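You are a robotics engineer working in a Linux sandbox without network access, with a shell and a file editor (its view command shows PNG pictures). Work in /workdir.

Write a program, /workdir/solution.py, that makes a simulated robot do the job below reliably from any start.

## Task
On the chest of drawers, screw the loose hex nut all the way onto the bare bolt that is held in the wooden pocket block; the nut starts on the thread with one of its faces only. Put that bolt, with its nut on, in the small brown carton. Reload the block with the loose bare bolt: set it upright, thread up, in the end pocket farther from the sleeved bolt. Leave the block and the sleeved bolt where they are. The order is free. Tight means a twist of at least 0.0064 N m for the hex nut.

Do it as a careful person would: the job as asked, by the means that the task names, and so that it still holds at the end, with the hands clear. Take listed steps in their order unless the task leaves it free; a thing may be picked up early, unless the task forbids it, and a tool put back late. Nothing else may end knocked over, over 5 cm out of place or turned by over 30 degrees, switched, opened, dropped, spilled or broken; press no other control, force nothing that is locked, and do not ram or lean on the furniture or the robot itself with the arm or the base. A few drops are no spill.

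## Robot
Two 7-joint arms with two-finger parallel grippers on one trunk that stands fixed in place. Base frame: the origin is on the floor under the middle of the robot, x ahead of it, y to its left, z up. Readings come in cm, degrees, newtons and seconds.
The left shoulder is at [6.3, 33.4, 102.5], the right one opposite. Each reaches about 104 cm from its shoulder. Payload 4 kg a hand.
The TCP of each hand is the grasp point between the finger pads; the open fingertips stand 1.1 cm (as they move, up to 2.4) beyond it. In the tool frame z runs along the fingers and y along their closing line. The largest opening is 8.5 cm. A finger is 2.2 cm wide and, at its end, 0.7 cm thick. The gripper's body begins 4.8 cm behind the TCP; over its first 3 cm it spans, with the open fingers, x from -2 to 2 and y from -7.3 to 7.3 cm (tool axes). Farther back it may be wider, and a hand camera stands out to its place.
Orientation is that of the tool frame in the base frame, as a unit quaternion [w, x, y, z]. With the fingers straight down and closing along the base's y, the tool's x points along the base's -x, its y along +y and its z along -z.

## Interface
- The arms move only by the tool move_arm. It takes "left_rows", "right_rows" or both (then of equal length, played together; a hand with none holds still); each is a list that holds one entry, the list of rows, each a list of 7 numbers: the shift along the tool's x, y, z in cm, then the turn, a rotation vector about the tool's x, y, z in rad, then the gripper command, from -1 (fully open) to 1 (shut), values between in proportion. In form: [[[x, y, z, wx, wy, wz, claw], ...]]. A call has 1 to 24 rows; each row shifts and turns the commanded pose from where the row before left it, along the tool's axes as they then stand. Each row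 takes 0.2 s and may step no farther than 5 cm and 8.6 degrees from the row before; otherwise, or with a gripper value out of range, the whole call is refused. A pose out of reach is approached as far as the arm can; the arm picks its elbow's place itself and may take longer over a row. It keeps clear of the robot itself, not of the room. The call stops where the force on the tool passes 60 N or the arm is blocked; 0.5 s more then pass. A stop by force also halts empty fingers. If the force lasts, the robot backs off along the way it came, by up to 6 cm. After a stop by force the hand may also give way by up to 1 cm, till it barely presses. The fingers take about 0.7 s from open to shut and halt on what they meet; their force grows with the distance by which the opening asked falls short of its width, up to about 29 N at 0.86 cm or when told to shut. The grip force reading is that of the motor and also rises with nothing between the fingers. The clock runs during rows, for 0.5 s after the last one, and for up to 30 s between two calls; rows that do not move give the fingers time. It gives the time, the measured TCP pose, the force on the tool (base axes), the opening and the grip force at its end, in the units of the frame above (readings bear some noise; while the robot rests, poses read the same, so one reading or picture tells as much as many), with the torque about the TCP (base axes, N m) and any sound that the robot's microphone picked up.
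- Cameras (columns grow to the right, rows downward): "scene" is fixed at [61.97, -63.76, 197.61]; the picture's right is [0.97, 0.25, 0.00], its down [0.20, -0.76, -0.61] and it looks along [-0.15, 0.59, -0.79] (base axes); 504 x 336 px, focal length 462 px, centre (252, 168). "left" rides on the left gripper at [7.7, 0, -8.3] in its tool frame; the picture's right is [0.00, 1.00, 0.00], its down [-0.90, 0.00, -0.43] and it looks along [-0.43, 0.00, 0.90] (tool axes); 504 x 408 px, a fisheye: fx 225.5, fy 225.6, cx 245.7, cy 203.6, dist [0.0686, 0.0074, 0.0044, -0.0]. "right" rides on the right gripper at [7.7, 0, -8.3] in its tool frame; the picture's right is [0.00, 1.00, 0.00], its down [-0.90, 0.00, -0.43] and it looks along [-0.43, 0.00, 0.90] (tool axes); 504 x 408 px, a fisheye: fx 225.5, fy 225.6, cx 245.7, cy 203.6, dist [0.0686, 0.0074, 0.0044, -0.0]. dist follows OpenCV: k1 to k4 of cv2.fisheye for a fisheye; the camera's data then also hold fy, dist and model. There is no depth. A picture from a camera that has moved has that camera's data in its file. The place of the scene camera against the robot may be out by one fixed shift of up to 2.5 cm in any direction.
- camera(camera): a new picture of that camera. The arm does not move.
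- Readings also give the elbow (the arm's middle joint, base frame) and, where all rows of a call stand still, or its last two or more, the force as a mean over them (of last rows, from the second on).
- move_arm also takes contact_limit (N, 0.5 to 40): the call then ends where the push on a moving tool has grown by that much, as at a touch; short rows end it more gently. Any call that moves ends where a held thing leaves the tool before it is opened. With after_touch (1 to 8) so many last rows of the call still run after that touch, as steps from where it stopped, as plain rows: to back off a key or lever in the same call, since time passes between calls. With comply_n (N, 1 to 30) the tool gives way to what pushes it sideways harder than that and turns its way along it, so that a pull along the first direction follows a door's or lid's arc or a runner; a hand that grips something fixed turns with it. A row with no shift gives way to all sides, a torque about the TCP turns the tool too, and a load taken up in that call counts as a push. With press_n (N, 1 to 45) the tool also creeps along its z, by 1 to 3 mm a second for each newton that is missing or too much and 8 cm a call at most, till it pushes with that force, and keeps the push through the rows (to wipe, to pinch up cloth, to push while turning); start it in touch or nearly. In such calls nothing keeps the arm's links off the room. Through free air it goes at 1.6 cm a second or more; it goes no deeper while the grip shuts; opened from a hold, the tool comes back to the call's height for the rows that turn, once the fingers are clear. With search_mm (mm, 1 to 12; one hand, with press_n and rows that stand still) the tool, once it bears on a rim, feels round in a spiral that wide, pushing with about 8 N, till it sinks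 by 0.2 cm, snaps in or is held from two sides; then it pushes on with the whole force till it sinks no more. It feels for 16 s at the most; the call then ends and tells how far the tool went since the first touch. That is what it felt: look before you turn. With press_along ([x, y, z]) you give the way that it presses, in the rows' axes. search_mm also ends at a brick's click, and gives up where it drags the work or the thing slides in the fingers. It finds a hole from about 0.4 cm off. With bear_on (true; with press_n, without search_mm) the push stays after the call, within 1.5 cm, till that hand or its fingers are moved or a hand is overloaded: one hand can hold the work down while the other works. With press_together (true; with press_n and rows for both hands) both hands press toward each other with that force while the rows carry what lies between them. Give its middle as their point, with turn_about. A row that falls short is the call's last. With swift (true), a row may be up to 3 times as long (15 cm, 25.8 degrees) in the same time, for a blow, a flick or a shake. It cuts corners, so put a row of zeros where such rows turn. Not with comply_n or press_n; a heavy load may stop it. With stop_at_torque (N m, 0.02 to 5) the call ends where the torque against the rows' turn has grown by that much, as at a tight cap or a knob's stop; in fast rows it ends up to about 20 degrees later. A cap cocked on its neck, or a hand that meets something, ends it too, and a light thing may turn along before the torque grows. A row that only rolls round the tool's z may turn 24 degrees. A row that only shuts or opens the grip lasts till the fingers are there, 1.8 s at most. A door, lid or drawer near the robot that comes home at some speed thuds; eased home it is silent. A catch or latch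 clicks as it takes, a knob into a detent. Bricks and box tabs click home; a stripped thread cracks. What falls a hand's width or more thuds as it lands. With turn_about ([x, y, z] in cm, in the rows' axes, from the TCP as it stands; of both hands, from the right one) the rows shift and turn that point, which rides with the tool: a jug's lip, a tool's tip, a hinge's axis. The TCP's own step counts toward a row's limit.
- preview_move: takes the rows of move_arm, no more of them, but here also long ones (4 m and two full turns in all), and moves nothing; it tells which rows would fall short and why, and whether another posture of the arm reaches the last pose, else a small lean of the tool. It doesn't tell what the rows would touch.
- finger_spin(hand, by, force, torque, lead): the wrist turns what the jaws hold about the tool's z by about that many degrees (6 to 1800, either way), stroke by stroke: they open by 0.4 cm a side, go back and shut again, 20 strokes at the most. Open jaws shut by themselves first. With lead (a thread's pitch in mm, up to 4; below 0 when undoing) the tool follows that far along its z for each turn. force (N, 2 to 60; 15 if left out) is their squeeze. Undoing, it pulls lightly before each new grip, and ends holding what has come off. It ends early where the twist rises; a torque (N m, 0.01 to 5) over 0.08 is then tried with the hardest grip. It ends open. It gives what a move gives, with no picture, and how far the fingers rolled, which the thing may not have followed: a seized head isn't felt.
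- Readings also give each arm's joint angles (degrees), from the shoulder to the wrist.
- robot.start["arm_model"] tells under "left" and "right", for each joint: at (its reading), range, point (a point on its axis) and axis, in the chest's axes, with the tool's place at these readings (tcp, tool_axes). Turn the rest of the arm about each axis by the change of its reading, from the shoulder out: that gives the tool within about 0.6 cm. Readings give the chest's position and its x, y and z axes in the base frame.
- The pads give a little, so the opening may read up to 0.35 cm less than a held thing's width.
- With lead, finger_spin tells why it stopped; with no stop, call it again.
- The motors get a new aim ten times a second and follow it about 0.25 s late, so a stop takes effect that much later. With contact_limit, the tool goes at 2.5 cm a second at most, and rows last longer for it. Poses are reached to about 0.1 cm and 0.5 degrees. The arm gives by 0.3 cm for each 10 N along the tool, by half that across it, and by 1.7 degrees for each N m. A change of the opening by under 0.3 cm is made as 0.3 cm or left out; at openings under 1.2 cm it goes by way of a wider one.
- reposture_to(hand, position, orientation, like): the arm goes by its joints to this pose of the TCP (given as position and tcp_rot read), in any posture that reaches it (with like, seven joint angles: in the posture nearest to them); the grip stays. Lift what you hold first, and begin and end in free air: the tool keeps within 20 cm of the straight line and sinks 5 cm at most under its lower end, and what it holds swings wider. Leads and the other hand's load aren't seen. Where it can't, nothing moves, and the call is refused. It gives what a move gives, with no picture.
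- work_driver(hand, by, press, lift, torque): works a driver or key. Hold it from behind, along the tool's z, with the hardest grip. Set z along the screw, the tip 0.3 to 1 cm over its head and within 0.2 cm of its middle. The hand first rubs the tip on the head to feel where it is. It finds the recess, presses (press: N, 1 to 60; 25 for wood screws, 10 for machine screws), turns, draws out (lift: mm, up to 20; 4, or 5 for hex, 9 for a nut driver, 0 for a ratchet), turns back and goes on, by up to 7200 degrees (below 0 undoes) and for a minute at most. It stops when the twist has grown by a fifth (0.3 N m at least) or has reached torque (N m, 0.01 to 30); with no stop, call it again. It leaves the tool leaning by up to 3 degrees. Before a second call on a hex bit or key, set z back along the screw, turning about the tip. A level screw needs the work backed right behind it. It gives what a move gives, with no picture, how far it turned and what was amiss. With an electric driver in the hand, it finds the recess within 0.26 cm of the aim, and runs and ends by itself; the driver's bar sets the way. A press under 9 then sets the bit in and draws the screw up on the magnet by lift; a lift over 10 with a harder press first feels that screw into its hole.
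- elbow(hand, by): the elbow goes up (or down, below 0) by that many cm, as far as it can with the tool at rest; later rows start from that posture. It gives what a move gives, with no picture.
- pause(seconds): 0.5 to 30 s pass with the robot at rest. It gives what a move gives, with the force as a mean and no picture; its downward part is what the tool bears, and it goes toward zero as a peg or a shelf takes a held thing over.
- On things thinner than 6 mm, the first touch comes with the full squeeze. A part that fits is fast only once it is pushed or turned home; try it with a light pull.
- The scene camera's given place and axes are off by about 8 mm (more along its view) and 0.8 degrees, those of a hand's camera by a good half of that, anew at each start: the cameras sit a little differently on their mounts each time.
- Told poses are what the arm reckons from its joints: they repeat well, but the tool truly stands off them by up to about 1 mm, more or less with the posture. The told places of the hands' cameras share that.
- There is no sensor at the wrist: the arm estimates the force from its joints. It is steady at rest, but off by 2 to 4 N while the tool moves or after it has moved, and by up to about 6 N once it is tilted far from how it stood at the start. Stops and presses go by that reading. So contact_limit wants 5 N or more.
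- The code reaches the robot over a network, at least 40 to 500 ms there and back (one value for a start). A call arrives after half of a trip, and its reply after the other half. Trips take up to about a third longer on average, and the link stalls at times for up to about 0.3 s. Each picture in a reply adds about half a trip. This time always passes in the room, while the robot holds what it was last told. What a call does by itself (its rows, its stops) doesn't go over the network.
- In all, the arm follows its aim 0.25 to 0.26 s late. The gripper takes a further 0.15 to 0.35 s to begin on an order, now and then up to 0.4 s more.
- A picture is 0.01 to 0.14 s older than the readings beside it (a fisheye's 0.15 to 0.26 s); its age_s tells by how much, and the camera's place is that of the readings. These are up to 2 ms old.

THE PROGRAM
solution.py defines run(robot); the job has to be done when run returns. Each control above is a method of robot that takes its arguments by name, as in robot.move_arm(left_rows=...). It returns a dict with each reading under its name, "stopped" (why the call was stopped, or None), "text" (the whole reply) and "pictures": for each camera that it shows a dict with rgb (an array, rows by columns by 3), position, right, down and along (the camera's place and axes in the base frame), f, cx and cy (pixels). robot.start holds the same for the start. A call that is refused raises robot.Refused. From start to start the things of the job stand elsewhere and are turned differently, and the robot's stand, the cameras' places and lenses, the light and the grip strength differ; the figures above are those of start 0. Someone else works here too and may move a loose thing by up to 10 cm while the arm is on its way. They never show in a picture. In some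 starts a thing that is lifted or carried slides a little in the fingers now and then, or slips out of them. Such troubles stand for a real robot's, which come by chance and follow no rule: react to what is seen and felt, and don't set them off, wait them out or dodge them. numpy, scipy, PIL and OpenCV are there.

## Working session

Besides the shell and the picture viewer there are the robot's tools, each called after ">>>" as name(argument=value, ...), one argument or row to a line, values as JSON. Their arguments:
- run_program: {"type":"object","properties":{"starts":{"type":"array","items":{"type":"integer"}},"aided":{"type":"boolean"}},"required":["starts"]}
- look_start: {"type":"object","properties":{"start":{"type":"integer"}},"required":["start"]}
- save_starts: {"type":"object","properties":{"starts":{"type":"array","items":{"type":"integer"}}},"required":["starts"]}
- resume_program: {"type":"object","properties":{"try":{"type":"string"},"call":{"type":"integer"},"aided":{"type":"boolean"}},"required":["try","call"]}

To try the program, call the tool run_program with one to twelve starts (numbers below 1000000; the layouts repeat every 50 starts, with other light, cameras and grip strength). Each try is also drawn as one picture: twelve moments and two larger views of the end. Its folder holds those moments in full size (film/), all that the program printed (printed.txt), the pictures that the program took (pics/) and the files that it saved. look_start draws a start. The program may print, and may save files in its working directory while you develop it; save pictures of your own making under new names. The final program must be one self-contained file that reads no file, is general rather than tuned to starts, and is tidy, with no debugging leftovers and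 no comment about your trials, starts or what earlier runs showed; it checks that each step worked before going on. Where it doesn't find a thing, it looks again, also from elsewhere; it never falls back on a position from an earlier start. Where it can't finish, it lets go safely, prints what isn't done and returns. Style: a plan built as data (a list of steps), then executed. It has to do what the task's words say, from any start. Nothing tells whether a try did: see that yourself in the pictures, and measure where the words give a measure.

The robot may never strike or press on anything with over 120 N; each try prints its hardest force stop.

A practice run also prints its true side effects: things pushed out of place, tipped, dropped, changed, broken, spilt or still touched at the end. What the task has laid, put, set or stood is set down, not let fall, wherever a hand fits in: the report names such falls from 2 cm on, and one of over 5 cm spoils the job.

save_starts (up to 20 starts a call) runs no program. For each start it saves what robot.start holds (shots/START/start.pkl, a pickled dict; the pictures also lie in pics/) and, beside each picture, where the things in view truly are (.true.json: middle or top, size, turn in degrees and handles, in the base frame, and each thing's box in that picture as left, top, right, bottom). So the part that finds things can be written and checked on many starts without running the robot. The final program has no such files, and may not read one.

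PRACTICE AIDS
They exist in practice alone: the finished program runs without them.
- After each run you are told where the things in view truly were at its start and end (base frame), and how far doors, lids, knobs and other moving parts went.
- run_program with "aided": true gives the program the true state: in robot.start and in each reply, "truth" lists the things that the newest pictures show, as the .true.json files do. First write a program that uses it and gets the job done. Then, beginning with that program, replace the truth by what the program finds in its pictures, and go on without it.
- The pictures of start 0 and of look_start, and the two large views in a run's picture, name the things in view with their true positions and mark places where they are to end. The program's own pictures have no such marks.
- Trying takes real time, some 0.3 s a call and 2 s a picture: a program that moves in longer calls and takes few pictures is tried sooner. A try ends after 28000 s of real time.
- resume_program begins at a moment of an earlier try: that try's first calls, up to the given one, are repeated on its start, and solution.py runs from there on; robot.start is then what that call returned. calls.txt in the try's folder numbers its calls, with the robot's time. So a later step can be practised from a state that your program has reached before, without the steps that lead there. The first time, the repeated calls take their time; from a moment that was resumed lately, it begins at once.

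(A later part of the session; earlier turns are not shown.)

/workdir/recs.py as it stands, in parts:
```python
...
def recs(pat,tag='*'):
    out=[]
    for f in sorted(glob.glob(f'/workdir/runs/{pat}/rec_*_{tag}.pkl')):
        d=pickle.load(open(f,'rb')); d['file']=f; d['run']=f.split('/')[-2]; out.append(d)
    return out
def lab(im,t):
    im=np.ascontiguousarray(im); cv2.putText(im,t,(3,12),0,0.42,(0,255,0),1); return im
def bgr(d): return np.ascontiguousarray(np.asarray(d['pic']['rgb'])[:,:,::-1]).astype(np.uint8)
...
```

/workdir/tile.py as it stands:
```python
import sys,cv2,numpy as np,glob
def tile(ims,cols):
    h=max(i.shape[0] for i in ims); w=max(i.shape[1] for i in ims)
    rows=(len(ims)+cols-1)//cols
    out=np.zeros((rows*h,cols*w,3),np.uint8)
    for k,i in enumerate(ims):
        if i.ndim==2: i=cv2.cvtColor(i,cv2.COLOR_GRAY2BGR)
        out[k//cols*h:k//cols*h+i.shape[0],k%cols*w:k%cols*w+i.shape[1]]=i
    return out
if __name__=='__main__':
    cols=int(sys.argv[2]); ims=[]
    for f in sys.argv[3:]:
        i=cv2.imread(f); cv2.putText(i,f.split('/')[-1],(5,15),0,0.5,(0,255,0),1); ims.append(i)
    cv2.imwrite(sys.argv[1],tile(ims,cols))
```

```bash
cd /workdir; cat aid1.py; echo ------; cat aid3.py
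```

```text
import sys,pickle,time
sys.path.insert(0,'/workdir')
from src.motion import *
class Rec:
    def __init__(s,robot): s.r=robot; s.n=0; s.T={}; s.t0=time.time(); s.note(robot.start)
    def note(s,r):
        for t in r.get('truth',[]):
            n=t['name']
            if n=='cone bolt':
                c=np.array(t['centre'])
                if 'B' in s.T and 'L' in s.T: n=min('BL',key=lambda k:np.linalg.norm(c-s.T[k]['centre']))
                else: n='B' if t['tilt']<45 else 'L'
                if getattr(s,'held',None) and np.linalg.norm(c-s.held[1].tcp)<6: n=s.held[0]
            if 'centre' in t:
                o=s.T.get(n)
                if o and np.linalg.norm(np.array(o['centre'])-t['centre'])>0.35: print('   *',n,o['centre'],o.get('yaw'),o.get('tilt'),'->',t['centre'],t.get('yaw'),t.get('tilt'))
                s.T[n]=t
    def look(s,a,tag,cam=None):
        r=s.r.camera(camera=cam or a.side); s.note(r)
        pic=r['pictures'][cam or a.side]
        pickle.dump(dict(pic=pic,truth=r.get('truth'),known=dict(s.T),tcp=a.tcp,axes=a.axes,gap=a.gap,side=a.side,tag=tag),open(f'rec_{s.n:03d}_{tag}.pkl','wb')); s.n+=1
        return pic
    def c(s,n): return np.array(s.T[n]['centre'],float)
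    def show(s,a,tag,*names):
        r=a.reply
        print(f"{tag} t={r['clock']} real={time.time()-s.t0:.0f} err={np.round(a.at(a.pose.hold)-a.pose.point,2)} F={a.force} gap={a.gap} J={a.joints.round().astype(int)}",[(n,s.T[n]['centre'],s.T[n]['yaw'],s.T[n]['tilt']) for n in names],[l for l in r['text'].split('\n') if not l.startswith(('left','right_','chest','clock','right joints'))] or '')
TIP=2.38
def nut_part(rec,a,off):
    for k in range(3):
        nut=rec.c('hex nut'); h=45+wrap(rec.T['hex nut']['yaw']-45,60)
        low=np.array([-1.1,0,TIP]); z=95.0
        P=Pose(np.r_[nut[:2],z]-0.3*toward(h),h,30,0,low)
        a.go(P.shifted(10*UP-3*toward(h))); rec.look(a,'nut_high')
        a.grip(2.6)
        a.go(P.shifted(2*UP),within=.1); rec.look(a,'nut_low')
        if np.linalg.norm(rec.c('hex nut')-nut)>.2: a.go(P.shifted(10*UP)); continue
        a.go(P.shifted(.5*UP))
        hit=a.feel(P.shifted(-.5*UP)); z=a.at(low)[2]; rec.show(a,f'touch {hit} z={z:.2f}')
        P=P.but(point=np.r_[P.point[:2],z+.05])
        a.go(P.shifted(.3*UP)); a.go(P,within=.06); a.grip(0); rec.look(a,'nut_gripped')
        hold=a.axes.T@(rec.c('hex nut')-a.tcp); hold[1]=0
        P=Pose(a.at(hold),h,30,0,hold); zt=P.point[2]
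        a.go(P.shifted(10*UP)); rec.look(a,'nut_lifted'); rec.show(a,'lifted','hex nut')
        if a.gap>1: break
    B=rec.c('B'); top=np.r_[B[:2],zt+7.7]; h0=heading_of(B-[6.3,-33.4,0])
    P=Pose(top,h0+50,30,0,hold)
    a.go(P.shifted(3*UP-4*toward(45)).but(heading=45),within=.1); rec.look(a,'bolt_back')
    a.go(P.shifted(1*UP-2.5*toward(P.heading)),within=.1); rec.look(a,'bolt_near')
    now=a.axes.T@(rec.c('hex nut')-a.tcp); print('hold',hold.round(2),now.round(2))
    if a.gap<1: print('LOST NUT'); return False
    if np.linalg.norm(now-hold)>.15: hold=now*[1,0,1]; P=P.but(hold=hold)
    P=P.shifted(off*toward(P.heading+30))
    a.go(P.shifted(.6*UP),within=.04); rec.look(a,'over_bolt')
    hit=a.feel(P.shifted(-.6*UP)); rec.show(a,f'on bolt {hit} dz={a.at(hold)[2]-top[2]:.2f}')
    P=P.but(point=np.r_[P.point[:2],a.at(hold)[2]]); a.pose=P
    rec.look(a,'on_bolt'); rec.show(a,'set','hex nut','B')
    down=(P.axes.T@-UP).tolist()
    def stroke(P,n):
        a.play([P]*2+P.way_to(P.but(heading=P.heading-120),3,7.5),press_n=n,press_along=down)
    stroke(P,8); rec.look(a,'first'); rec.show(a,'first','hex nut','B')
    E=P.but(heading=P.heading-120); a.pose=E
    base=hold+E.axes.T@(-6.8*UP)
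    L=Pose(E.point-6.3*UP,E.heading,30,0,base)
    a.go(L); a.go(L.but(tilt=39)); rec.look(a,'lean'); rec.show(a,'lean','hex nut','B')
    a.go(L,within=.08); a.go(E,within=.08)
    if rec.T['B']['tilt']<5: print('NOT ENGAGED',off)
    P=Pose(np.r_[B[:2],P.point[2]],P.heading,30,0,np.array([0,0,1.4]))
    log=[]
    for k in range(13):
        a.grip(2.6); a.go(P.but(heading=P.heading-120),P,within=.06)
        if k in (0,4,7,9,10,11,12): rec.look(a,f'open{k}')
        a.grip(0); g=a.gap
        stroke(P,8 if k<11 else 18); F=a.force[2]; dz=a.at(P.hold)[2]-P.point[2]
        if k in (0,4,7,8,9,10,11,12): rec.note(rec.r.camera(camera=a.side)); 
        n,b=rec.T['hex nut'],rec.T['B']
        log.append((k,g,F,round(dz,2),n['centre'],round((n['yaw']-b['yaw'])%360),b['tilt'])); print(log[-1],[l for l in a.reply['text'].split('\n') if not l.startswith(('left','right_','chest','clock','right joints'))] or '')
        P=P.shifted(-.04*UP*(k<10))
    a.grip(2.6); rec.look(a,'screwed')
    a.go(a.pose.shifted(4*UP)); rec.look(a,'screwed_up')
    return True
def carton_part(rec,a):
    B=rec.c('B'); hold=np.array([0,0,1.6])
    best=max(((a.room([Pose(np.r_[B[:2],110],h,57,0,hold),Pose(np.r_[B[:2],99.9],h,57,0,hold)]),h) for h in (-10,-15)))
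    h=best[1]; P=Pose(np.r_[B[:2],99.9],h,57,0,hold); z=P.axes[:,2]
    a.go(P.shifted(-4*z+8*UP)); a.grip(2.6); rec.look(a,'shank_high')
    a.go(P.shifted(-4*z),within=.1); rec.look(a,'shank_near')
    a.go(P,step=1,within=.1); rec.look(a,'shank_at'); a.grip(0); rec.held=('B',a)
    a.go(P.shifted(2*UP),step=.5); a.go(P.shifted(9*UP)); rec.look(a,'shank_lifted'); rec.show(a,'lifted','B')
    C=rec.c('small carton'); yaw=rec.T['small carton']['yaw']
    opts=[]
    for hh in (wrap(yaw,90)+d for d in (-90,0,90)):
        for roll in (180,-180):
            Q=Pose(np.r_[C[:2],96.7]-.4*toward(hh),hh,25,roll,hold)
            opts.append((min(a.room([Q.shifted(12*UP),Q]),20)+(10 if abs(wrap(hh-yaw,180))>45 else 0),hh,roll,Q))
    print([(round(o[0]),o[1],o[2]) for o in opts])
    Q=max(opts,key=lambda o:o[0])[3]
    a.go(Q.shifted(12*UP).but(roll=Q.roll/2,heading=(Q.heading+h)/2,tilt=35),Q.shifted(12*UP)); rec.look(a,'carton_high'); rec.show(a,'over carton','B','small carton')
    Q=Q.shifted((rec.c('small carton')-C)*[1,1,0])
    a.go(Q.shifted(12*UP),Q.shifted(6*UP)); rec.look(a,'carton_mid')
    a.go(Q,step=1); rec.look(a,'carton_in'); rec.show(a,'in carton','B','small carton')
    a.grip(1.8); a.go(Q.shifted(12*UP)); rec.look(a,'carton_after'); rec.show(a,'left it','B','hex nut','small carton'); rec.held=None
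    a.go(Pose(np.r_[C[:2],110]-6*toward(-20),-20,35)); rec.look(a,'carton_check')
def reload_part(rec,a,off):
    low=np.array([-1.1,0,TIP]); t=50
    for k in range(3):
        L=rec.c('L'); h=wrap(rec.T['L']['yaw']+90)
        P=Pose(np.r_[L[:2],95.08]-.3*toward(h),h,t,0,low)
        a.go(P.shifted(10*UP-3*toward(h))); rec.look(a,'loose_high'); a.grip(2.6)
        a.go(P.shifted(2*UP),within=.1); rec.look(a,'loose_low')
        if np.linalg.norm(rec.c('L')-L)>.2: a.go(P.shifted(10*UP)); continue
        a.go(P,step=.5,within=.08); a.grip(0); rec.held=('L',a); rec.look(a,'loose_gripped'); rec.show(a,'gripped','L')
        hold=a.axes.T@(rec.c('L')+3.25*toward(h)+.1*UP-a.tcp); hold[1]=0
        a.go(P.shifted(10*UP)); rec.look(a,'loose_lifted'); rec.show(a,'lifted','L')
        if a.gap>.5: break
    blk=rec.c('pocket block'); u=toward(rec.T['pocket block']['yaw']); pk=blk-12.5*u+1.2*UP
    Q=Pose(pk,45,90-t+2,180,hold)
    P=P.shifted(10*UP)
    a.go(P.but(roll=180,tilt=Q.tilt,heading=45)); rec.look(a,'rolled'); rec.show(a,'rolled','L')
    a.go(Q.shifted(4*UP)); rec.look(a,'pocket_high')
    a.go(Q.shifted(.5*UP-1.5*u),within=.05); rec.look(a,'pocket_side')
    if a.gap<.5: print('LOST BOLT'); return
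    now=a.axes.T@(rec.c('L')-3.25*UP-a.tcp); print('hold',hold.round(2),now.round(2))
    if np.linalg.norm(now-hold)>.15: Q=Q.but(hold=now*[1,0,1])
    Q=Q.shifted(off*toward(20))
    a.go(Q.shifted(.4*UP),within=.04); rec.look(a,'pocket_over'); rec.show(a,'over','L','pocket block')
    hit=a.feel(Q.shifted(-1.5*UP)); dz=a.at(Q.hold)[2]-pk[2]; rec.look(a,'pocket_poke'); rec.show(a,f'poke {hit} dz={dz:.2f}','L','pocket block')
    if dz>-.6:
        a.play([a.pose]*3,press_n=8,search_mm=4,press_along=(Q.axes.T@-UP).tolist()); dz=a.at(Q.hold)[2]-pk[2]
        rec.look(a,'pocket_search'); rec.show(a,f'search dz={dz:.2f}','L','pocket block')
        a.pose=a.pose.but(point=a.at(Q.hold))
    a.grip(2.6); rec.look(a,'pocket_released'); rec.held=None
    a.go(a.pose.shifted(-4*a.axes[:,2])); rec.look(a,'pocket_back'); rec.show(a,'done','L','pocket block')
    a.go(a.pose.shifted(8*UP))
def run(robot):
    rec=Rec(robot); r,l=Arm(robot,'right'),Arm(robot,'left')
    rng=np.random.default_rng(int(r.tcp[0]*100))
    LP=Pose(np.array([36,28,118.]),-25,40); RS=Pose(np.array([40,-20,118.]),25,40); RP=Pose(np.array([33,-32,118.]),30,40)
    l.reposture(LP,[20,0,0,90,0,60,0]); r.reposture(RS,[20,0,0,90,0,60,0])
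    rec.look(l,'survey'); rec.look(r,'survey'); rec.show(l,'L'); rec.show(r,'R','B','L','hex nut','small carton')
    o1=rng.choice([.1,.15,.2,.25]); o2=rng.choice([.1,.2,.3]); print('offsets',o1,o2)
    try:
        ok=nut_part(rec,r,o1)
        r.go(r.pose.shifted(6*UP),RP); rec.look(l,'survey2')
        carton_part(rec,l); l.go(LP)
        r.go(RS); rec.look(r,'survey3'); reload_part(rec,r,o2)
    except Trouble as e: print('TROUBLE',e); rec.show(r,'R'); rec.show(l,'L')
------
import sys,pickle,time
sys.path.insert(0,'/workdir')
from src.motion import *
class Rec:
    def __init__(s,robot): s.r=robot; s.n=0; s.T={}; s.t0=time.time(); s.note(robot.start)
    def note(s,r):
        for t in r.get('truth',[]):
            n=t['name']
            if n=='cone bolt':
                c=np.array(t['centre'])
                if 'B' in s.T and 'L' in s.T: n=min('BL',key=lambda k:np.linalg.norm(c-s.T[k]['centre']))
                else: n='B' if t['tilt']<45 else 'L'
                if getattr(s,'held',None) and np.linalg.norm(c-s.held[1].tcp)<6: n=s.held[0]
            if 'centre' in t:
                o=s.T.get(n)
                if o and np.linalg.norm(np.array(o['centre'])-t['centre'])>0.35: print('   *',n,o['centre'],o.get('yaw'),o.get('tilt'),'->',t['centre'],t.get('yaw'),t.get('tilt'))
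                s.T[n]=t
    def look(s,a,tag,cam=None):
        r=s.r.camera(camera=cam or a.side); s.note(r)
        pic=r['pictures'][cam or a.side]
        pickle.dump(dict(pic=pic,truth=r.get('truth'),known=dict(s.T),tcp=a.tcp,axes=a.axes,gap=a.gap,side=a.side,tag=tag),open(f'rec_{s.n:03d}_{tag}.pkl','wb')); s.n+=1
        return pic
    def c(s,n): return np.array(s.T[n]['centre'],float)
    def show(s,a,tag,*names):
        r=a.reply
        print(f"{tag} t={r['clock']} real={time.time()-s.t0:.0f} err={np.round(a.at(a.pose.hold)-a.pose.point,2)} F={a.force} gap={a.gap} J={a.joints.round().astype(int)}",[(n,s.T[n]['centre'],s.T[n]['yaw'],s.T[n]['tilt']) for n in names],[l[:90] for l in r['text'].split('\n') if not l.startswith(('left','right_','chest','clock','right joints'))] or '')
TIP=2.38
def nut_part(rec,a,off):
    for k in range(3):
        nut=rec.c('hex nut'); h=45+wrap(rec.T['hex nut']['yaw']-45,60)
        low=np.array([-1.1,0,TIP]); z=95.0
        P=Pose(np.r_[nut[:2],z]-0.3*toward(h),h,30,0,low)
        a.go(P.shifted(10*UP-3*toward(h))); rec.look(a,'nut_high')
        a.grip(2.6)
        a.go(P.shifted(2*UP),within=.1); rec.look(a,'nut_low')
        if np.linalg.norm(rec.c('hex nut')-nut)>.2: a.go(P.shifted(10*UP)); continue
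        a.go(P.shifted(.5*UP))
        hit=a.feel(P.shifted(-.5*UP)); z=a.at(low)[2]; rec.show(a,f'touch {hit} z={z:.2f}')
        P=P.but(point=np.r_[P.point[:2],z+.05])
        a.go(P.shifted(.3*UP)); a.go(P,within=.06); a.grip(0); pass
        hold=a.axes.T@(rec.c('hex nut')-a.tcp); hold[1]=0
        P=Pose(a.at(hold),h,30,0,hold); zt=P.point[2]
        a.go(P.shifted(10*UP)); rec.look(a,'nut_lifted'); rec.show(a,'lifted','hex nut')
        if a.gap>1: break
    B=rec.c('B'); top=np.r_[B[:2],zt+7.7]; h0=heading_of(B-[6.3,-33.4,0])
    P=Pose(top,h0+50,30,0,hold)
    a.go(P.shifted(3*UP-4*toward(45)).but(heading=45),within=.1); rec.look(a,'bolt_back')
    a.go(P.shifted(1*UP-2.5*toward(P.heading)),within=.1); rec.look(a,'bolt_near')
    now=a.axes.T@(rec.c('hex nut')-a.tcp); print('hold',hold.round(2),now.round(2))
    if a.gap<1: print('LOST NUT'); return False
    if np.linalg.norm(now-hold)>.15: hold=now*[1,0,1]; P=P.but(hold=hold)
    P=P.shifted(off*toward(P.heading+30))
    a.go(P.shifted(.6*UP),within=.04); rec.look(a,'over_bolt')
    hit=a.feel(P.shifted(-.6*UP)); rec.show(a,f'on bolt {hit} dz={a.at(hold)[2]-top[2]:.2f}')
    P=P.but(point=np.r_[P.point[:2],a.at(hold)[2]]); a.pose=P
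    rec.show(a,'set','hex nut','B')
    down=(P.axes.T@-UP).tolist()
    def stroke(P,n):
        a.play([P]*2+P.way_to(P.but(heading=P.heading-120),3,7.5),press_n=n,press_along=down)
    stroke(P,8); rec.look(a,'first'); rec.show(a,'first','hex nut','B')
    E=P.but(heading=P.heading-120); a.pose=E
    base=hold+E.axes.T@(-6.8*UP)
    L=Pose(E.point-6.3*UP,E.heading,30,0,base)
    a.go(L); a.go(L.but(tilt=39)); rec.look(a,'lean'); rec.show(a,'lean','hex nut','B')
    a.go(L,within=.08); a.go(E,within=.08)
    if rec.T['B']['tilt']<5: print('NOT ENGAGED',off)
    P=Pose(np.r_[B[:2],P.point[2]],P.heading,30,0,np.array([0,0,1.4]))
    log=[]
    for k in range(1):
        a.grip(2.6); a.go(P.but(heading=P.heading-120),P,within=.06)
        if k in (0,4,7,9,10,11,12): rec.look(a,f'open{k}')
        a.grip(0); g=a.gap
        stroke(P,8 if k<11 else 18); F=a.force[2]; dz=a.at(P.hold)[2]-P.point[2]
        pass
        n,b=rec.T['hex nut'],rec.T['B']
        log.append((k,g,F,round(dz,2),n['centre'],round((n['yaw']-b['yaw'])%360),b['tilt'])); print(log[-1],[l for l in a.reply['text'].split('\n') if not l.startswith(('left','right_','chest','clock','right joints'))] or '')
        P=P.shifted(-.04*UP*(k<10))
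    a.grip(2.6)
    a.go(a.pose.shifted(-4*a.axes[:,2])); rec.look(a,'screwed_up')
    return True
def carton_part(rec,a):
    B=rec.c('B'); hold=np.array([0,0,1.6])
    best=max(((a.room([Pose(np.r_[B[:2],110],h,57,0,hold),Pose(np.r_[B[:2],99.9],h,57,0,hold)]),h) for h in (-10,-15)))
    h=best[1]; P=Pose(np.r_[B[:2],99.9],h,57,0,hold); z=P.axes[:,2]
    a.go(P.shifted(-8*z+6*UP)); rec.look(a,'shank_high'); a.grip(2.6)
    a.go(P.shifted(-4*z),within=.1); rec.look(a,'shank_near')
    a.go(P,step=1,within=.1); a.grip(0); rec.held=('B',a)
    a.go(P.shifted(2*UP),step=.5); a.go(P.shifted(9*UP)); rec.look(a,'shank_lifted'); rec.show(a,'lifted','B')
    C=rec.c('small carton'); yaw=rec.T['small carton']['yaw']
    opts=[]
    for hh in (wrap(yaw-20,90)+20+d for d in (-90,0,90)):
        if not -50<hh<100: continue
        for roll in (180,-180):
            Q=Pose(np.r_[C[:2],97.1]-.4*toward(hh),hh,25,roll,hold)
            opts.append((min(a.room([Q.shifted(12*UP),Q]),20)+(10 if abs(wrap(hh-yaw,180))>45 else 0),hh,roll,Q))
    print([(round(o[0]),o[1],o[2]) for o in opts])
    Q=max(opts,key=lambda o:o[0])[3]
    a.go(Q.shifted(12*UP).but(roll=Q.roll/2,heading=(Q.heading+h)/2,tilt=35),Q.shifted(12*UP)); rec.look(a,'carton_high'); rec.show(a,'over carton','B','small carton')
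    Q=Q.shifted((rec.c('small carton')-C)*[1,1,0])
    a.go(Q.shifted(12*UP),Q.shifted(6*UP)); rec.look(a,'carton_mid')
    a.go(Q,step=1); rec.show(a,'in carton','B','small carton')
    a.grip(1.8); a.go(Q.shifted(12*UP)); rec.show(a,'left it','B','hex nut','small carton'); rec.held=None
    a.go(Pose(np.r_[Q.point[:2],110]-7*toward(10),10,35)); rec.look(a,'carton_check')
def reload_part(rec,a,off):
    low=np.array([-1.1,0,TIP]); t=50
    for k in range(3):
        L=rec.c('L'); h=wrap(rec.T['L']['yaw']+90)
        P=Pose(np.r_[L[:2],95.08]-.3*toward(h),h,t,0,low)
        a.go(P.shifted(10*UP-3*toward(h))); rec.look(a,'loose_high'); a.grip(2.6)
        a.go(P.shifted(2*UP),within=.1); rec.look(a,'loose_low')
        if np.linalg.norm(rec.c('L')-L)>.2: a.go(P.shifted(10*UP)); continue
        a.go(P,step=.5,within=.08); a.grip(0); rec.held=('L',a); rec.show(a,'gripped','L')
        hold=a.axes.T@(rec.c('L')+3.25*toward(h)+.1*UP-a.tcp); hold[1]=0
        a.go(P.shifted(10*UP)); rec.look(a,'loose_lifted'); rec.show(a,'lifted','L')
        if a.gap>.5: break
    blk=rec.c('pocket block'); u=toward(rec.T['pocket block']['yaw']); pk=blk-12.5*u+1.2*UP
    Q=Pose(pk,45,90-t+2,180,hold)
    P=P.shifted(10*UP)
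    a.go(P.but(roll=180,tilt=Q.tilt,heading=45)); rec.show(a,'rolled','L')
    a.go(Q.shifted(4*UP)); rec.look(a,'pocket_high')
    a.go(Q.shifted(.5*UP-1.5*u),within=.05); rec.look(a,'pocket_side')
    if a.gap<.5: print('LOST BOLT'); return
    now=a.axes.T@(rec.c('L')-3.25*UP-a.tcp); print('hold',hold.round(2),now.round(2))
    if np.linalg.norm(now-hold)>.15: Q=Q.but(hold=now*[1,0,1])
    Q=Q.shifted(off*toward(np.random.default_rng(int(off*1e4)).uniform(0,360)))
    a.go(Q.shifted(.4*UP),within=.04); rec.look(a,'pocket_over'); rec.show(a,'over','L','pocket block')
    hit=a.feel(Q.shifted(-1.5*UP)); dz=a.at(Q.hold)[2]-pk[2]; rec.show(a,f'poke {hit} dz={dz:.2f}','L','pocket block')
    if dz>-.6:
        d=toward(0 if off>.15 else 90); Q=Q.shifted(dz*UP)
        rim=Q.hold+Q.axes.T@(.6*d); ln=np.cross(UP,d)*25
        E=Q.but(hold=rim,lean=ln).shifted(.3*d)
        a.go(Q.shifted(.4*UP)); a.go(E.shifted(.3*UP),within=.05); rec.look(a,'lean_over')
        a.play(a.pose.way_to(E.shifted(-.15*UP),.15,5)+[E.shifted(-.15*UP)]); rec.show(a,'dipped')
        S=E.shifted(-.15*UP+.65*d)
        a.play(a.pose.way_to(S,.1,5)); rec.look(a,'lean_pushed'); rec.show(a,'pushed','L','pocket block')
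        U=S.but(lean=np.zeros(3)).shifted(.08*d)
        a.play(a.pose.way_to(U,.1,3)); rec.look(a,'lean_up'); rec.show(a,'upright','L','pocket block')
        hit=a.feel(U.shifted(-1.4*UP)); dz=a.at(Q.hold)[2]-Q.point[2]; rec.look(a,'lean_in'); rec.show(a,f'leanpoke {hit} dz={dz:.2f}','L','pocket block')
    a.grip(2.6); rec.look(a,'pocket_released'); rec.held=None
    a.go(a.pose.shifted(-4*a.axes[:,2])); rec.look(a,'pocket_back'); rec.show(a,'done','L','pocket block')
    a.go(a.pose.shifted(8*UP))
def run(robot):
    sys.stdout=open('log.txt','w',buffering=1)
    rec=Rec(robot); r,l=Arm(robot,'right'),Arm(robot,'left')
    rng=np.random.default_rng(int(r.tcp[0]*100))
    LP=Pose(np.array([36,28,118.]),-25,40); RS=Pose(np.array([40,-20,118.]),25,40); RP=Pose(np.array([33,-32,118.]),30,40)
    l.reposture(LP,[20,0,0,90,0,60,0]); r.reposture(RS,[20,0,0,90,0,60,0])
    rec.look(l,'survey'); rec.look(r,'survey'); rec.T.setdefault('hex nut',dict(centre=list(rec.c('pocket block')-5*toward(135)+10*toward(45)-.9*UP),yaw=45,tilt=0)); rec.show(l,'L'); rec.show(r,'R','B','L','hex nut','small carton')
    o1=rng.choice([0,.1]); o2=rng.uniform(.08,.24); print('offsets',o1,o2)
    try:
        ok=nut_part(rec,r,o1)
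        r.go(r.pose.shifted(-5*r.axes[:,2]),RP)
        carton_part(rec,l); l.go(LP)
        r.reposture(RS,[20,0,0,90,0,60,0]); rec.look(r,'survey3'); reload_part(rec,r,o2)
    except Trouble as e: print('TROUBLE',e); rec.show(r,'R'); rec.show(l,'L')
```

```bash
cd /workdir; cat dev.py recs.py; echo -----; cat t8.py; echo -----; cat t9.py; ls runs | tail -40
```

```text
from recs import *
from src.view import *
from types import SimpleNamespace as NS
import collections,time
def view(r,off=np.zeros(3)): return View(r['pic'],NS(tcp=r['tcp'],axes=r['axes'],gap=r['gap']),off)
def draw(im,v,P,k=1,o=(0,0),c=(0,255,0)):
    for u in v.pixels(np.asarray(P,float).reshape(-1,3)):
        cv2.circle(im,(int(((u[0]-o[0]+.5)*k-.5)*16),int(((u[1]-o[1]+.5)*k-.5)*16)),12,c,-1,cv2.LINE_AA,4)
    return im
def byrun(pat):
    G=collections.defaultdict(list)
    for r in recs(pat): G[r['run']].append(r)
    return G
def trueblock(r):
    c=np.array(r['known']['pocket block']['centre'],float); k=np.round((c[:2]-[52.33,1.43])/3.5355); return np.r_[k*3.5355+[52.33,1.43],97.4,135]
_off={}
def offs(run,side,G):
    import os
    global _off
    if not _off and os.path.exists('/workdir/offs.pkl'): _off=pickle.load(open('/workdir/offs.pkl','rb'))
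    if (run,side) not in _off:
        rs=[r for r in G[run] if r['side']==side and r['tag'] in ('survey','nut_low','shank_near','nut_hover')][:2]
        _off[run,side]=camera_offset([view(r) for r in rs])[0]; pickle.dump(_off,open('/workdir/offs.pkl','wb'))
    return _off[run,side]
def views(pat,*tags,side=None):
    G=byrun(pat)
    for run,R in G.items():
        for r in R:
            if r['tag'] in tags and side in (None,r['side']): yield r,view(r,offs(run,r['side'],G))
def ortho(v,c,half,res=.05,h=0):
    a=steps(half[0],res); b=steps(half[1],res)
    P=np.array(c)+a[None,:,None]*toward(h-90)-b[:,None,None]*toward(h)
    return P
def rgbmap(v,P): return np.ascontiguousarray(v.read(np.asarray(v.lens['rgb']),v.pixels(P))[:,:,::-1])
def chan(I):
    f=lambda x:cv2.cvtColor(np.clip(x,0,255).astype(np.uint8),cv2.COLOR_GRAY2BGR)
    return [f(I[...,0]*128),f(128+I[...,1]*700),f(128+I[...,2]*300)]
import pickle,glob,numpy as np,cv2,sys
from tile import tile
def recs(pat,tag='*'):
    out=[]
    for f in sorted(glob.glob(f'/workdir/runs/{pat}/rec_*_{tag}.pkl')):
        d=pickle.load(open(f,'rb')); d['file']=f; d['run']=f.split('/')[-2]; out.append(d)
    return out
def lab(im,t):
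    im=np.ascontiguousarray(im); cv2.putText(im,t,(3,12),0,0.42,(0,255,0),1); return im
def bgr(d): return np.ascontiguousarray(np.asarray(d['pic']['rgb'])[:,:,::-1]).astype(np.uint8)
def crop(d,x0=166,y0=150,w=160,h=140,k=2.4): return cv2.resize(bgr(d)[y0:y0+h,x0:x0+w],None,fx=k,fy=k,interpolation=cv2.INTER_CUBIC)
-----
from dev import *
from src.things import *
np.set_printoptions(precision=2,suppress=True,linewidth=200)
R=collections.defaultdict(list)
def rep():
    for k,a in R.items(): a=np.array(a); print(k,len(a),'mean',a.mean(0),'sd',a.std(0),'min',a.min(0),'max',a.max(0))
    R.clear()
for r,v in views('01[3457]*','bolt_near','bolt_level'):
    B=trueblock(r); n=B[:3]-12.5*toward(135); n[2]=102.7; h=heading_of(v.tool[:,2]); T=spin(UP,-h)
    top,s=fit_disc(v,n,.4,1.,[0,-1/.08,0])
    c=v.from_tool(np.array([-.72,0,2.3])); nut,s2=fit_disc(v,c,.34,.8,[-1/.25,0,0])
    tn=np.array(r['known']['hex nut']['centre'])
    R[r['tag']].append([*(T@(top-n))[:2],s,*(T@(nut-c))[:2],s2,*(T@((top-nut)-(n-tn)))[:2]])
rep()
for r,v in views('01[345]*','lean','nut_lifted'):
    c=v.from_tool(np.array([-.72,0,2.3])); h=heading_of(v.tool[:,2])
    nut,s2=fit_disc(v,c,.34,.3,[-1/.25,0,0]); top,s=fit_disc(v,c+1.*toward(h)-.8*UP,.4,.7,[0,-1/.08,0])
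    R[r['tag'],r['run'] in('014_start27','014_start30')].append([s2,s,v.colour(c+ring(.15))[:,0].mean(),v.colour(c+ring(.55))[:,0].mean()])
rep()
def foot(v,c):
    h=heading_of(v.place-c)
    a=np.radians(np.linspace(-60,60,9)); rim=np.c_[np.cos(a),np.sin(a),0*a]
    zs=np.linspace(.15,1.6,6); side=np.r_[np.c_[0*zs,.6-zs/9,zs],np.c_[0*zs,zs/9-.6,zs]]
    pts=np.r_[.6*rim,side]; out=np.r_[rim-UP,np.sign(side[:,1:2])*[0,1,0]]
    def score(rows):
        poses=np.c_[c+rows[:,:1]*toward(h)+rows[:,1:]*toward(h+90),np.full(len(rows),h)]
        o,i=outline_colours(v,poses,pts,out,1.2)
        e=np.tanh(np.linalg.norm((o-i)*W,axis=-1))
        return e[:,:9].mean(-1)+e[:,9:].mean(-1)
    b,s=search(score,[0,0],[1.,.2],[.1,.05]); return b,s
for W in ([3,15,5],[6,10,5],[1,15,6]):
  for r,v in views('01[345]*','pocket_side'):
    L=r['known']['L']; c=np.array(L['centre'])-3.25*UP
    if L['tilt']>4: continue
    b,s=foot(v,c); R[tuple(W)].append([*b,s,(v.tool.T@(c+b[0]*toward(heading_of(v.place-c))-v.tcp))[0]])
rep()
for r,v in views('01[345]*','carton_check'):
    c=r['known']['small carton']; pose=np.r_[c['centre'][:2],95.7,c['yaw']]
    P=placed(pose,grid(steps(4.5,.1),steps(3.5,.1),[0]))[0]; ok=v.sees(P); col=v.colour(P)[ok]
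    R['in'].append([((np.median(saturation(col))-saturation(col))>t).sum()*.01 for t in (.08,.12,.2)]+[((np.median(col[:,1])-col[:,1])>t).sum()*.01 for t in (.015,.025)]+[ok.mean()])
for r,v in views('017*','overview'):
    c=r['known']['small carton']; pose=np.r_[c['centre'][:2],95.7,c['yaw']]
    P=placed(pose,grid(steps(4.5,.1),steps(3.5,.1),[0]))[0]; ok=v.sees(P); col=v.colour(P)[ok]
    R['none'].append([((np.median(saturation(col))-saturation(col))>t).sum()*.01 for t in (.08,.12,.2)]+[((np.median(col[:,1])-col[:,1])>t).sum()*.01 for t in (.015,.025)]+[ok.mean()])
rep()
-----
exec(open('t8.py').read().split('for r,v in views')[0])
src=open('t8.py').read(); exec(src[src.index('def foot'):src.index('for W in')])
for r,v in views('01[3457]*','bolt_near','bolt_level','bolt_back'):
    B=trueblock(r); n=B[:3]-12.5*toward(135); n[2]=102.7; h=heading_of(v.tool[:,2]); T=spin(UP,-h)
    top,s=fit_disc(v,n,.4,1.,[0,-1/.08,0]); top2,s=fit_disc(v,n,.38,1.,[0,-1/.04,0])
    R[r['tag']].append([(T@(top-n))[0],(T@(top2-n))[0],(T@(n-v.place))[0]])
rep()
W=[6,10,5]; ims=[]
for r,v in views('01[345]*','pocket_side'):
    L=r['known']['L']; c=np.array(L['centre'])-3.25*UP
    B=np.r_[r['known']['pocket block']['centre'][:2],97.4,135]; f=track_block(v,B)
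    b,s=foot(v,c); h=heading_of(v.place-c); ft=c+b[0]*toward(h)+b[1]*toward(h+90)
    pe=placed(f,POCKET_PLACES)[0,0]-placed(B,POCKET_PLACES)[0,0]
    print(r['run'],L['tilt'],L['yaw'],'foot',(spin(UP,-45)@(ft-c))[:2],'pocket',(spin(UP,-45)@pe)[:2],'rel',(spin(UP,-45)@(ft-c-pe))[:2],round(f[3]-135,1),empty_pockets(v,f))
    u=v.pixels(c).astype(int); im=crop(r,u[0]-22,u[1]-22,60,50,4)
    draw(im,v,ft+ring(.6,10),4,(u[0]-22,u[1]-22)); draw(im,v,placed(f,POCKET_PLACES[0]+rectangle(1.3,1.3,2)[0]),4,(u[0]-22,u[1]-22),(0,0,255)); ims.append(im)
cv2.imwrite('v/a.png',tile(ims[:12],4))
005_start4
006_start4
007_start4
008_start3
009_start3
010_start3
011_start3
012_start4
013_start4
014_start1
014_start15
014_start18
014_start21
014_start24
014_start27
014_start3
014_start30
014_start42
014_start45
015_start53
015_start57
015_start61
015_start66
015_start69
015_start72
015_start78
015_start83
015_start84
015_start88
015_start95
015_start99
016_start4
017_start103
017_start110
017_start111
017_start119
017_start126
017_start137
018_start4
019_start4
```

View /workdir/start0/pics/000_scene.png

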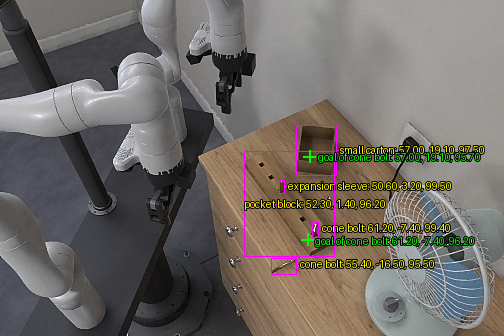

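```bash
cd /workdir; cut -c1-260 runs/017_start110/log.txt; ls runs/017_start110/; echo; cut -c1-250 runs/015_start53/printed.txt | head -60
```

```text
   * hex nut [59.4, 1.4, 95.3] 45.0 0 -> [56.9, -13.3, 103.1] 73.0 0
   * hex nut [56.9, -13.3, 103.1] 73.0 0 -> [57.6, -10.9, 102.9] -46.0 0
0 10 1.37 STOP -53 0.0 rel 127.0 [57.8, -10.9, 102.9] 1
1 10 1.37 STOP 1 1.2 rel 126.0 [57.6, -10.9, 102.9] 0
2 10 1.37 STOP 0 -0.5 rel 127.0 [57.7, -10.9, 102.9] 0
3 10 1.37 STOP 0 1.1 rel 127.0 [57.6, -10.9, 102.9] 1
4 14 1.37 STOP 0 0.9 rel 127.0 [57.7, -10.9, 102.9] 1
5 18 1.37 STOP 0 0.0 rel 127.0 [57.6, -11.0, 102.9] 1
6 10 1.37 STOP 0 0.5 rel 126.0 [57.6, -11.0, 102.9] 1
7 14 1.37 STOP 0 1.2 rel 126.0 [57.6, -10.9, 102.9] 1
8 18 1.37 STOP 0 0.7 rel 126.0 [57.6, -11.1, 102.9] 0
9 10 1.37 STOP -5 1.0 rel 112.0 [57.7, -11.0, 102.9] 0
10 14 1.37 STOP 0 0.4 rel 110.0 [57.6, -11.0, 102.9] 1
11 18 1.37 STOP 0 1.4 rel 110.0 [57.6, -11.0, 102.9] 1
12 10 1.37 STOP 1 0.0 rel 111.0 [57.6, -11.1, 102.9] 0
13 14 1.37 STOP 0 -0.6 rel 111.0 [57.6, -11.1, 102.9] 0
14 18 1.37 STOP 0 0.8 rel 112.0 [57.6, -11.1, 102.9] 0
15 10 1.37 STOP 0 0.8 rel 112.0 [57.6, -11.1, 102.9] 0
16 14 1.37      -119 14.3 rel 353.0 [57.6, -10.8, 102.8] 2
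calls.txt
film
film.png
log.txt
pics
printed.txt
rec_000_survey.pkl
rec_001_overview.pkl
rec_002_nut_hover.pkl
rec_003_nut_hover.pkl
rec_004_nut_hover.pkl
rec_005_nut_hover.pkl
rec_006_nut_hover.pkl
rec_007_bolt_level.pkl
rec_008_open0.pkl
rec_009_open5.pkl
rec_010_open9.pkl
rec_011_open12.pkl
rec_012_screwed.pkl
solution.py
```

```bash
cd /workdir; cat t4.py | head -40; echo ...; cat t5.py | head -50; echo ...; cat t6.py | head -40; echo ...; cat t7.py | head -50
```

```text
from dev import *
from src.block import *
def around(block,z,radius,count=12): return placed(block,(POCKET_PLACES[:,None]+ring(radius,count,z)).reshape(-1,3)).reshape(POCKETS,-1,3)
def pinkness(v,block):
    return v.colour(around(block,BOLT_RISE-.5,.25))[...,PINK].max(-1)-np.median(v.colour(around(block,BOLT_RISE-.5,2.))[...,PINK],axis=-1)
def warm(v,block):
    return v.colour(around(block,2.,.15))[...,WARM].mean(-1)-np.median(v.colour(around(block,2.,2.))[...,WARM],axis=-1)
D=collections.defaultdict(list)
for r,v in views('01[3457]*','survey','overview','survey3'):
    B=trueblock(r); f=fit_block(v,max((B+[x,y,0,0] for x in steps(.6,.2) for y in steps(.6,.2)),key=lambda b:empty_pockets(v,b).sum()))
    if f is None: print('nofit',r['run'],r['tag']); continue
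    D[r['side'],r['tag']].append([pinkness(v,f),warm(v,f),empty_pockets(v,f)])
np.set_printoptions(precision=2,suppress=True,linewidth=200)
for k,d in D.items():
    d=np.array(d); print(k,len(d))
    for i,n in enumerate(('pink','warm','empty')): print('  ',n,d[:,i].min(0),d[:,i].max(0))
ims=[lab(bgr(r),r['run']) for r in recs('017*','overview')[:2]]+[lab(bgr(r),r['run']) for r in recs('017*','bolt_level')[:2]]
cv2.imwrite('v/a.png',tile(ims,2))
...
from dev import *
from src.nut import *
np.set_printoptions(precision=3,suppress=True,linewidth=200)
n=0
for r,v in views('01[3457]*','survey','survey3',side='right'):
    f=find_block(v); B=trueblock(r)
    if f is None or np.abs(f-B)[:3].max()>.8: print('BLOCK',r['run'],r['tag'],f)
T=collections.defaultdict(list); F=[]
for r,v in views('01[3457]*','overview','nut_high','nut_low','nut_hover','bolt_back','loose_high','carton_check','survey'):
    B=trueblock(r); n=B[:3]-5*toward(135)+10*toward(45); n[2]=95.65
    pl,g,d,e,fa,seen=nut_scores(v,95)
    S=np.minimum(np.minimum(g/.02,d/.25),np.minimum((e-.3)/.3,(fa-.3)/.3))*seen
    near=np.linalg.norm(pl.points-n,axis=-1)<.8
    if r['tag'] in ('overview','nut_high','nut_low','nut_hover'):
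        i=np.unravel_index(np.argmax(np.where(near,S,-9)),S.shape); T[r['tag']].append([S[i],g[i],d[i],e[i],fa[i],*(pl.points[i]-n)[:2]])
    i=np.unravel_index(np.argmax(np.where(~near,S,-9)),S.shape); F.append((round(float(S[i]),2),r['run'],r['tag'],np.array([g[i],d[i],e[i],fa[i]]),(spin(UP,-135)@(pl.points[i]-B[:3]))[:2].round(1)))
for k,t in T.items(): t=np.array(t); print(k,len(t),'\n',t.min(0),'\n',t.max(0))
for f in sorted(F,key=lambda f:-f[0])[:12]: print(f)
...
from dev import *
from src.nut import *
np.set_printoptions(precision=3,suppress=True,linewidth=200)
def fit_hole(v,c):
    pts=ring(NUT_HOLE/2,16)
    b,s=search(lambda xy: outline_step(v,np.c_[xy,np.full(len(xy),c[2]),0*xy[:,0]],pts,pts/.34,1.5)[...,LIGHT].clip(max=.35).mean(-1),c[:2],[.6,.6],[.1,.1])
    return np.r_[b,c[2]],s
R=collections.defaultdict(list);C=collections.defaultdict(list)
for r,v in views('01[3457]*','nut_hover','nut_low','nut_high'):
    B=trueblock(r); n=B[:3]-5*toward(135)+10*toward(45); n[2]=95.65
    c,s=fit_hole(v,n); C[r['tag']].append(np.r_[(spin(UP,-45)@(c-n))[:2],s])
    if r['tag']=='nut_high': continue
    ang=np.arange(72)*np.pi/36
    for name,W in dict(a=[1,8,2],b=[0,8,0],c=[1,0,0],d=[0,0,2],e=[1,15,3],f=[.5,15,3]).items():
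      for rad in (.7,.76,.82):
        d=np.linalg.norm((v.colour(c+ring(rad,72))-np.median(v.colour(c+ring(1.05,72)),axis=0))*W,axis=1)
        R[r['tag'],name,rad].append(wrap(np.degrees(np.angle((d*np.exp(6j*ang)).sum()))/6-45,60))
for k,c in C.items(): c=np.array(c); print(k,c.mean(0),c.std(0),c.min(0))
for k,c in R.items(): c=np.array(c); print(k,c.mean().round(1),c.std().round(1),np.abs(c).max().round(1))
...
from dev import *
from src.things import *
np.set_printoptions(precision=2,suppress=True,linewidth=200)
R=collections.defaultdict(list); F=[]
for r,v in views('01[3457]*','survey','carton_high','carton_check','overview'):
    c=r['known'].get('small carton'); n=np.array(c['centre'])+2.5*UP; t=time.time()
    fits=carton_candidates(v,95.); f=fits[0] if fits else (np.zeros(4),0)
    ok=np.linalg.norm(f[0][:3]-n)<1.2 and abs(wrap(f[0][3]-c['yaw'],180))<8
    F+=[round(g[1],2) for g in fits if np.linalg.norm(g[0][:3]-n)>6]
    if not ok: print('  ',r['run'],r['side'],r['tag'],(f[0][:3]-n),round(wrap(f[0][3]-c['yaw'],180)),round(f[1],2))
    else: R[r['side'],r['tag']].append([f[1],*(f[0][:2]-n[:2]),wrap(f[0][3]-c['yaw'],180),time.time()-t])
print('false',sorted(F)[-5:])
for k,a in R.items(): a=np.array(a); print(k,len(a),a.min(0),a.max(0))
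R=collections.defaultdict(list); F=[]
for r,v in views('01[3457]*','survey','survey3','loose_high','loose_low','overview','loose_lifted','nut_high',side='right'):
    B=trueblock(r); n=B[:3]-15*toward(135)-10.5*toward(45); n[2]=95.5; t=time.time()
    fits=lying_bolts(v,95.)
    good=[f for f in fits if np.linalg.norm(f[0][:3]-n)<1.5 and abs(wrap(f[0][3]-45))<15]
    F+=[(f[1][:3].min().round(2),f[1],r['run'],r['tag'],(spin(UP,-135)@(f[0][:3]-B[:3]))[:2].round(1)) for f in fits if np.linalg.norm(f[0][:3]-n)>1.5]
    if r['tag'] in('overview','loose_lifted','nut_high'): continue
    if not good: print('miss',r['run'],r['tag']); continue
    f=good[0]; R[r['tag']].append([*f[1],*(spin(UP,-45)@(f[0][:3]-n))[:2],wrap(f[0][3]-45),time.time()-t])
for k,a in R.items(): a=np.array(a); print(k,len(a),'\n',a.min(0),'\n',a.max(0))
for f in sorted(F,key=lambda f:-f[0])[:14]: print(f)
```

```bash
cd /workdir; cat > show1.py <<'E'
from dev import *
ims=[]
for pat,tag,i in (('015_start53','survey',1),('015_start53','survey',0),('017_start110','nut_hover',0),('017_start110','bolt_level',0),('015_start53','carton_high',0),('015_start53','pocket_side',0)):
    r=recs(pat,tag)[i]; ims.append(lab(bgr(r),tag+' '+r['side']))
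cv2.imwrite('v/a.png',tile(ims,3))
E
python show1.py; sed -n 1,60p runs/017_start110/solution.py | tail -25; cut -c1-230 runs/015_start53/log.txt
```

```text
    for d in (-20,-10,0,15,30):
        a.go(Pose(np.r_[nut[:2],97.5]-2.3*toward(h+d),h+d,30,0,low),within=.1); rec.look(a,'nut_hover')
    a.go(P.shifted(2*UP)); a.go(P.shifted(.5*UP)); a.feel(P.shifted(-.5*UP)); z=a.at(low)[2]
    P=P.but(point=np.r_[P.point[:2],z+.05]); a.go(P.shifted(.3*UP)); a.go(P,within=.06); a.grip(0)
    hold=a.axes.T@(rec.c('hex nut')-a.tcp); hold[1]=0
    P=Pose(a.at(hold),h,30,0,hold); zt=P.point[2]; a.go(P.shifted(10*UP))
    B=rec.c('B'); top=np.r_[B[:2],zt+7.7]; h0=heading_of(B-[6.3,-33.4,0])
    P=Pose(top,h0+50,30,0,hold)
    a.go(P.shifted(3*UP-2.5*toward(P.heading)),P.shifted(.0*UP-2.5*toward(P.heading)),within=.1); rec.look(a,'bolt_level')
    a.go(P.shifted(1*UP-2.5*toward(P.heading)),P.shifted(.6*UP),within=.04); a.feel(P.shifted(-.6*UP))
    P=P.but(point=np.r_[P.point[:2],a.at(hold)[2]]); a.pose=P; down=(P.axes.T@-UP).tolist()
    a.play([P]*2+P.way_to(P.but(heading=P.heading-120),3,7.5),press_n=8,press_along=down)
    P=Pose(np.r_[B[:2],P.point[2]],P.heading,30,0,np.array([0,0,1.4]))
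    for k in range(17):
        n=(10,14,18)[k%3] if k>3 else 10
        a.grip(2.6); a.go(P.but(heading=a.pose.heading),P,within=.06)
        if k in (0,5,9,12): rec.look(a,f'open{k}')
        a.grip(0); g=a.gap
        a.play([P]*3+P.way_to(P.but(heading=P.heading-120),3,7.5),press_n=n,press_along=down,stop_at_torque=.02)
        st=a.reply['stopped']; hd=heading_of(a.axes[:,2]); a.pose=a.pose.but(heading=hd)
        T={t['name']:t for t in robot.camera(camera='right')['truth'] if t['name']=='hex nut' or (t['name']=='cone bolt' and t['tilt']<45)}
        print(k,n,g,'STOP' if st else '    ',round(hd-P.heading),a.force[2],'rel',(T['hex nut']['yaw']-T['cone bolt']['yaw'])%360,T['hex nut']['centre'],T['cone bolt']['tilt'])
        if st: P=P.but(heading=h0+50+wrap(hd-h0-50,60))
        P=P.shifted(-.04*UP*(k<10))
    a.grip(2.6); rec.look(a,'screwed')
L t=7.0 real=13 err=[ 0.02 -0.05  0.03] F=[ 0.3  0.2 -0.8] gap=8.53 J=[ 15 -29  13 114 -10  57  26] [] 
R t=14.8 real=13 err=[ 0.   -0.05  0.01] F=[1.1 1.9 0.4] gap=8.53 J=[  5 -21  -6 111 -14  52  19] [('B', [71.8, -10.9, 99.4], 135.0, 0), ('L', [66.0, -20.1, 95.5], -45.0, 92), ('hex nut', [np.float64(73.5066017177982), np.float64(
offsets 0.1 0.16599634869232466
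touch True z=95.01 t=27.3 real=23 err=[0. 0. 0.] F=[-0.2  0.3  1.5] gap=2.55 J=[ 18  46 -11  57  -3  49  23] [] ['stopped in row 10 (right hand): the force on the tool changed by as much as was asked; the']
   * hex nut [73.5, 1.4, 95.3] 45.0 0 -> [73.5, 1.4, 105.3] 45.0 0
lifted t=32.9 real=30 err=[-0.06  0.02 -0.07] F=[ 0.2  0.  -1.6] gap=1.35 J=[ 19  45 -11  42  -3  66  21] [('hex nut', [73.5, 1.4, 105.3], 45.0, 0)] 
   * hex nut [73.5, 1.4, 105.3] 45.0 0 -> [69.1, -13.7, 106.1] 45.0 0
   * hex nut [69.1, -13.7, 106.1] 45.0 0 -> [70.9, -13.2, 104.0] 69.0 1
hold [-0.76  0.    2.35] [-0.75 -0.04  2.4 ]
   * hex nut [70.9, -13.2, 104.0] 69.0 1 -> [71.8, -10.7, 103.6] 69.0 0
on bolt True dz=0.03 t=46.9 real=48 err=[0. 0. 0.] F=[-1.   0.4  0.1] gap=1.35 J=[ -2  46 -23  47  -9  73  58] [] ['stopped in row 12 (right hand): the force on the tool changed by as much as was asked; the']
set t=46.9 real=48 err=[0.   0.06 0.  ] F=[-1.   0.4  0.1] gap=1.35 J=[ -2  46 -23  47  -9  73  58] [('hex nut', [71.8, -10.7, 103.6], 69.0, 0), ('B', [71.8, -10.9, 99.4], 135.0, 0)] ['stopped in row 12 (right hand): the force on 
   * hex nut [71.8, -10.7, 103.6] 69.0 0 -> [71.8, -10.9, 102.9] -51.0 0
first t=51.1 real=57 err=[-0.03 -0.04 -0.17] F=[1.7 0.6 8.1] gap=1.35 J=[ 38  55  30  27   5  92 -73] [('hex nut', [71.8, -10.9, 102.9], -51.0, 0), ('B', [71.8, -10.9, 99.4], 134.0, 0)] 
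   * B [71.8, -10.9, 99.4] 134.0 0 -> [71.5, -10.5, 100.2] 135.0 9
   * hex nut [71.8, -10.9, 102.9] -51.0 0 -> [71.1, -10.0, 103.6] -50.0 9
lean t=55.1 real=64 err=[-0.    0.04  0.06] F=[ 0.7  0.1 -0.9] gap=1.35 J=[ 45  54  34  34  11  87 -76] [('hex nut', [71.1, -10.0, 103.6], -50.0, 9), ('B', [71.5, -10.5, 100.2], 135.0, 9)] 
   * B [71.5, -10.5, 100.2] 135.0 9 -> [71.8, -10.9, 99.4] 134.0 0
   * hex nut [71.1, -10.0, 103.6] -50.0 9 -> [71.8, -10.9, 102.9] -51.0 0
(0, 1.35, np.float64(9.5), np.float64(-0.09), [71.8, -10.9, 102.9], 175, 0) 
TROUBLE the right arm fell 44.2 cm short
R t=79.8 real=92 err=[36.01 24.35 -7.79] F=[ 0.4  0.4 -0.8] gap=2.6 J=[ 36  61  30   2   3 111 -72] [] ['right hand out of reach, approached as far as the arm can: row 2 (row 2: joint 4 at its en']
L t=7.0 real=92 err=[ 0.02 -0.05  0.03] F=[ 0.3  0.2 -0.8] gap=8.53 J=[ 15 -29  13 114 -10  57  26] [] Traceback (most recent call last):
  File "/workdir/show1.py", line 4, in <module>
    r=recs(pat,tag)[i]; ims.append(lab(bgr(r),tag+' '+r['side']))
      ~~~~~~~~~~~~~^^^
IndexError: list index out of range
```

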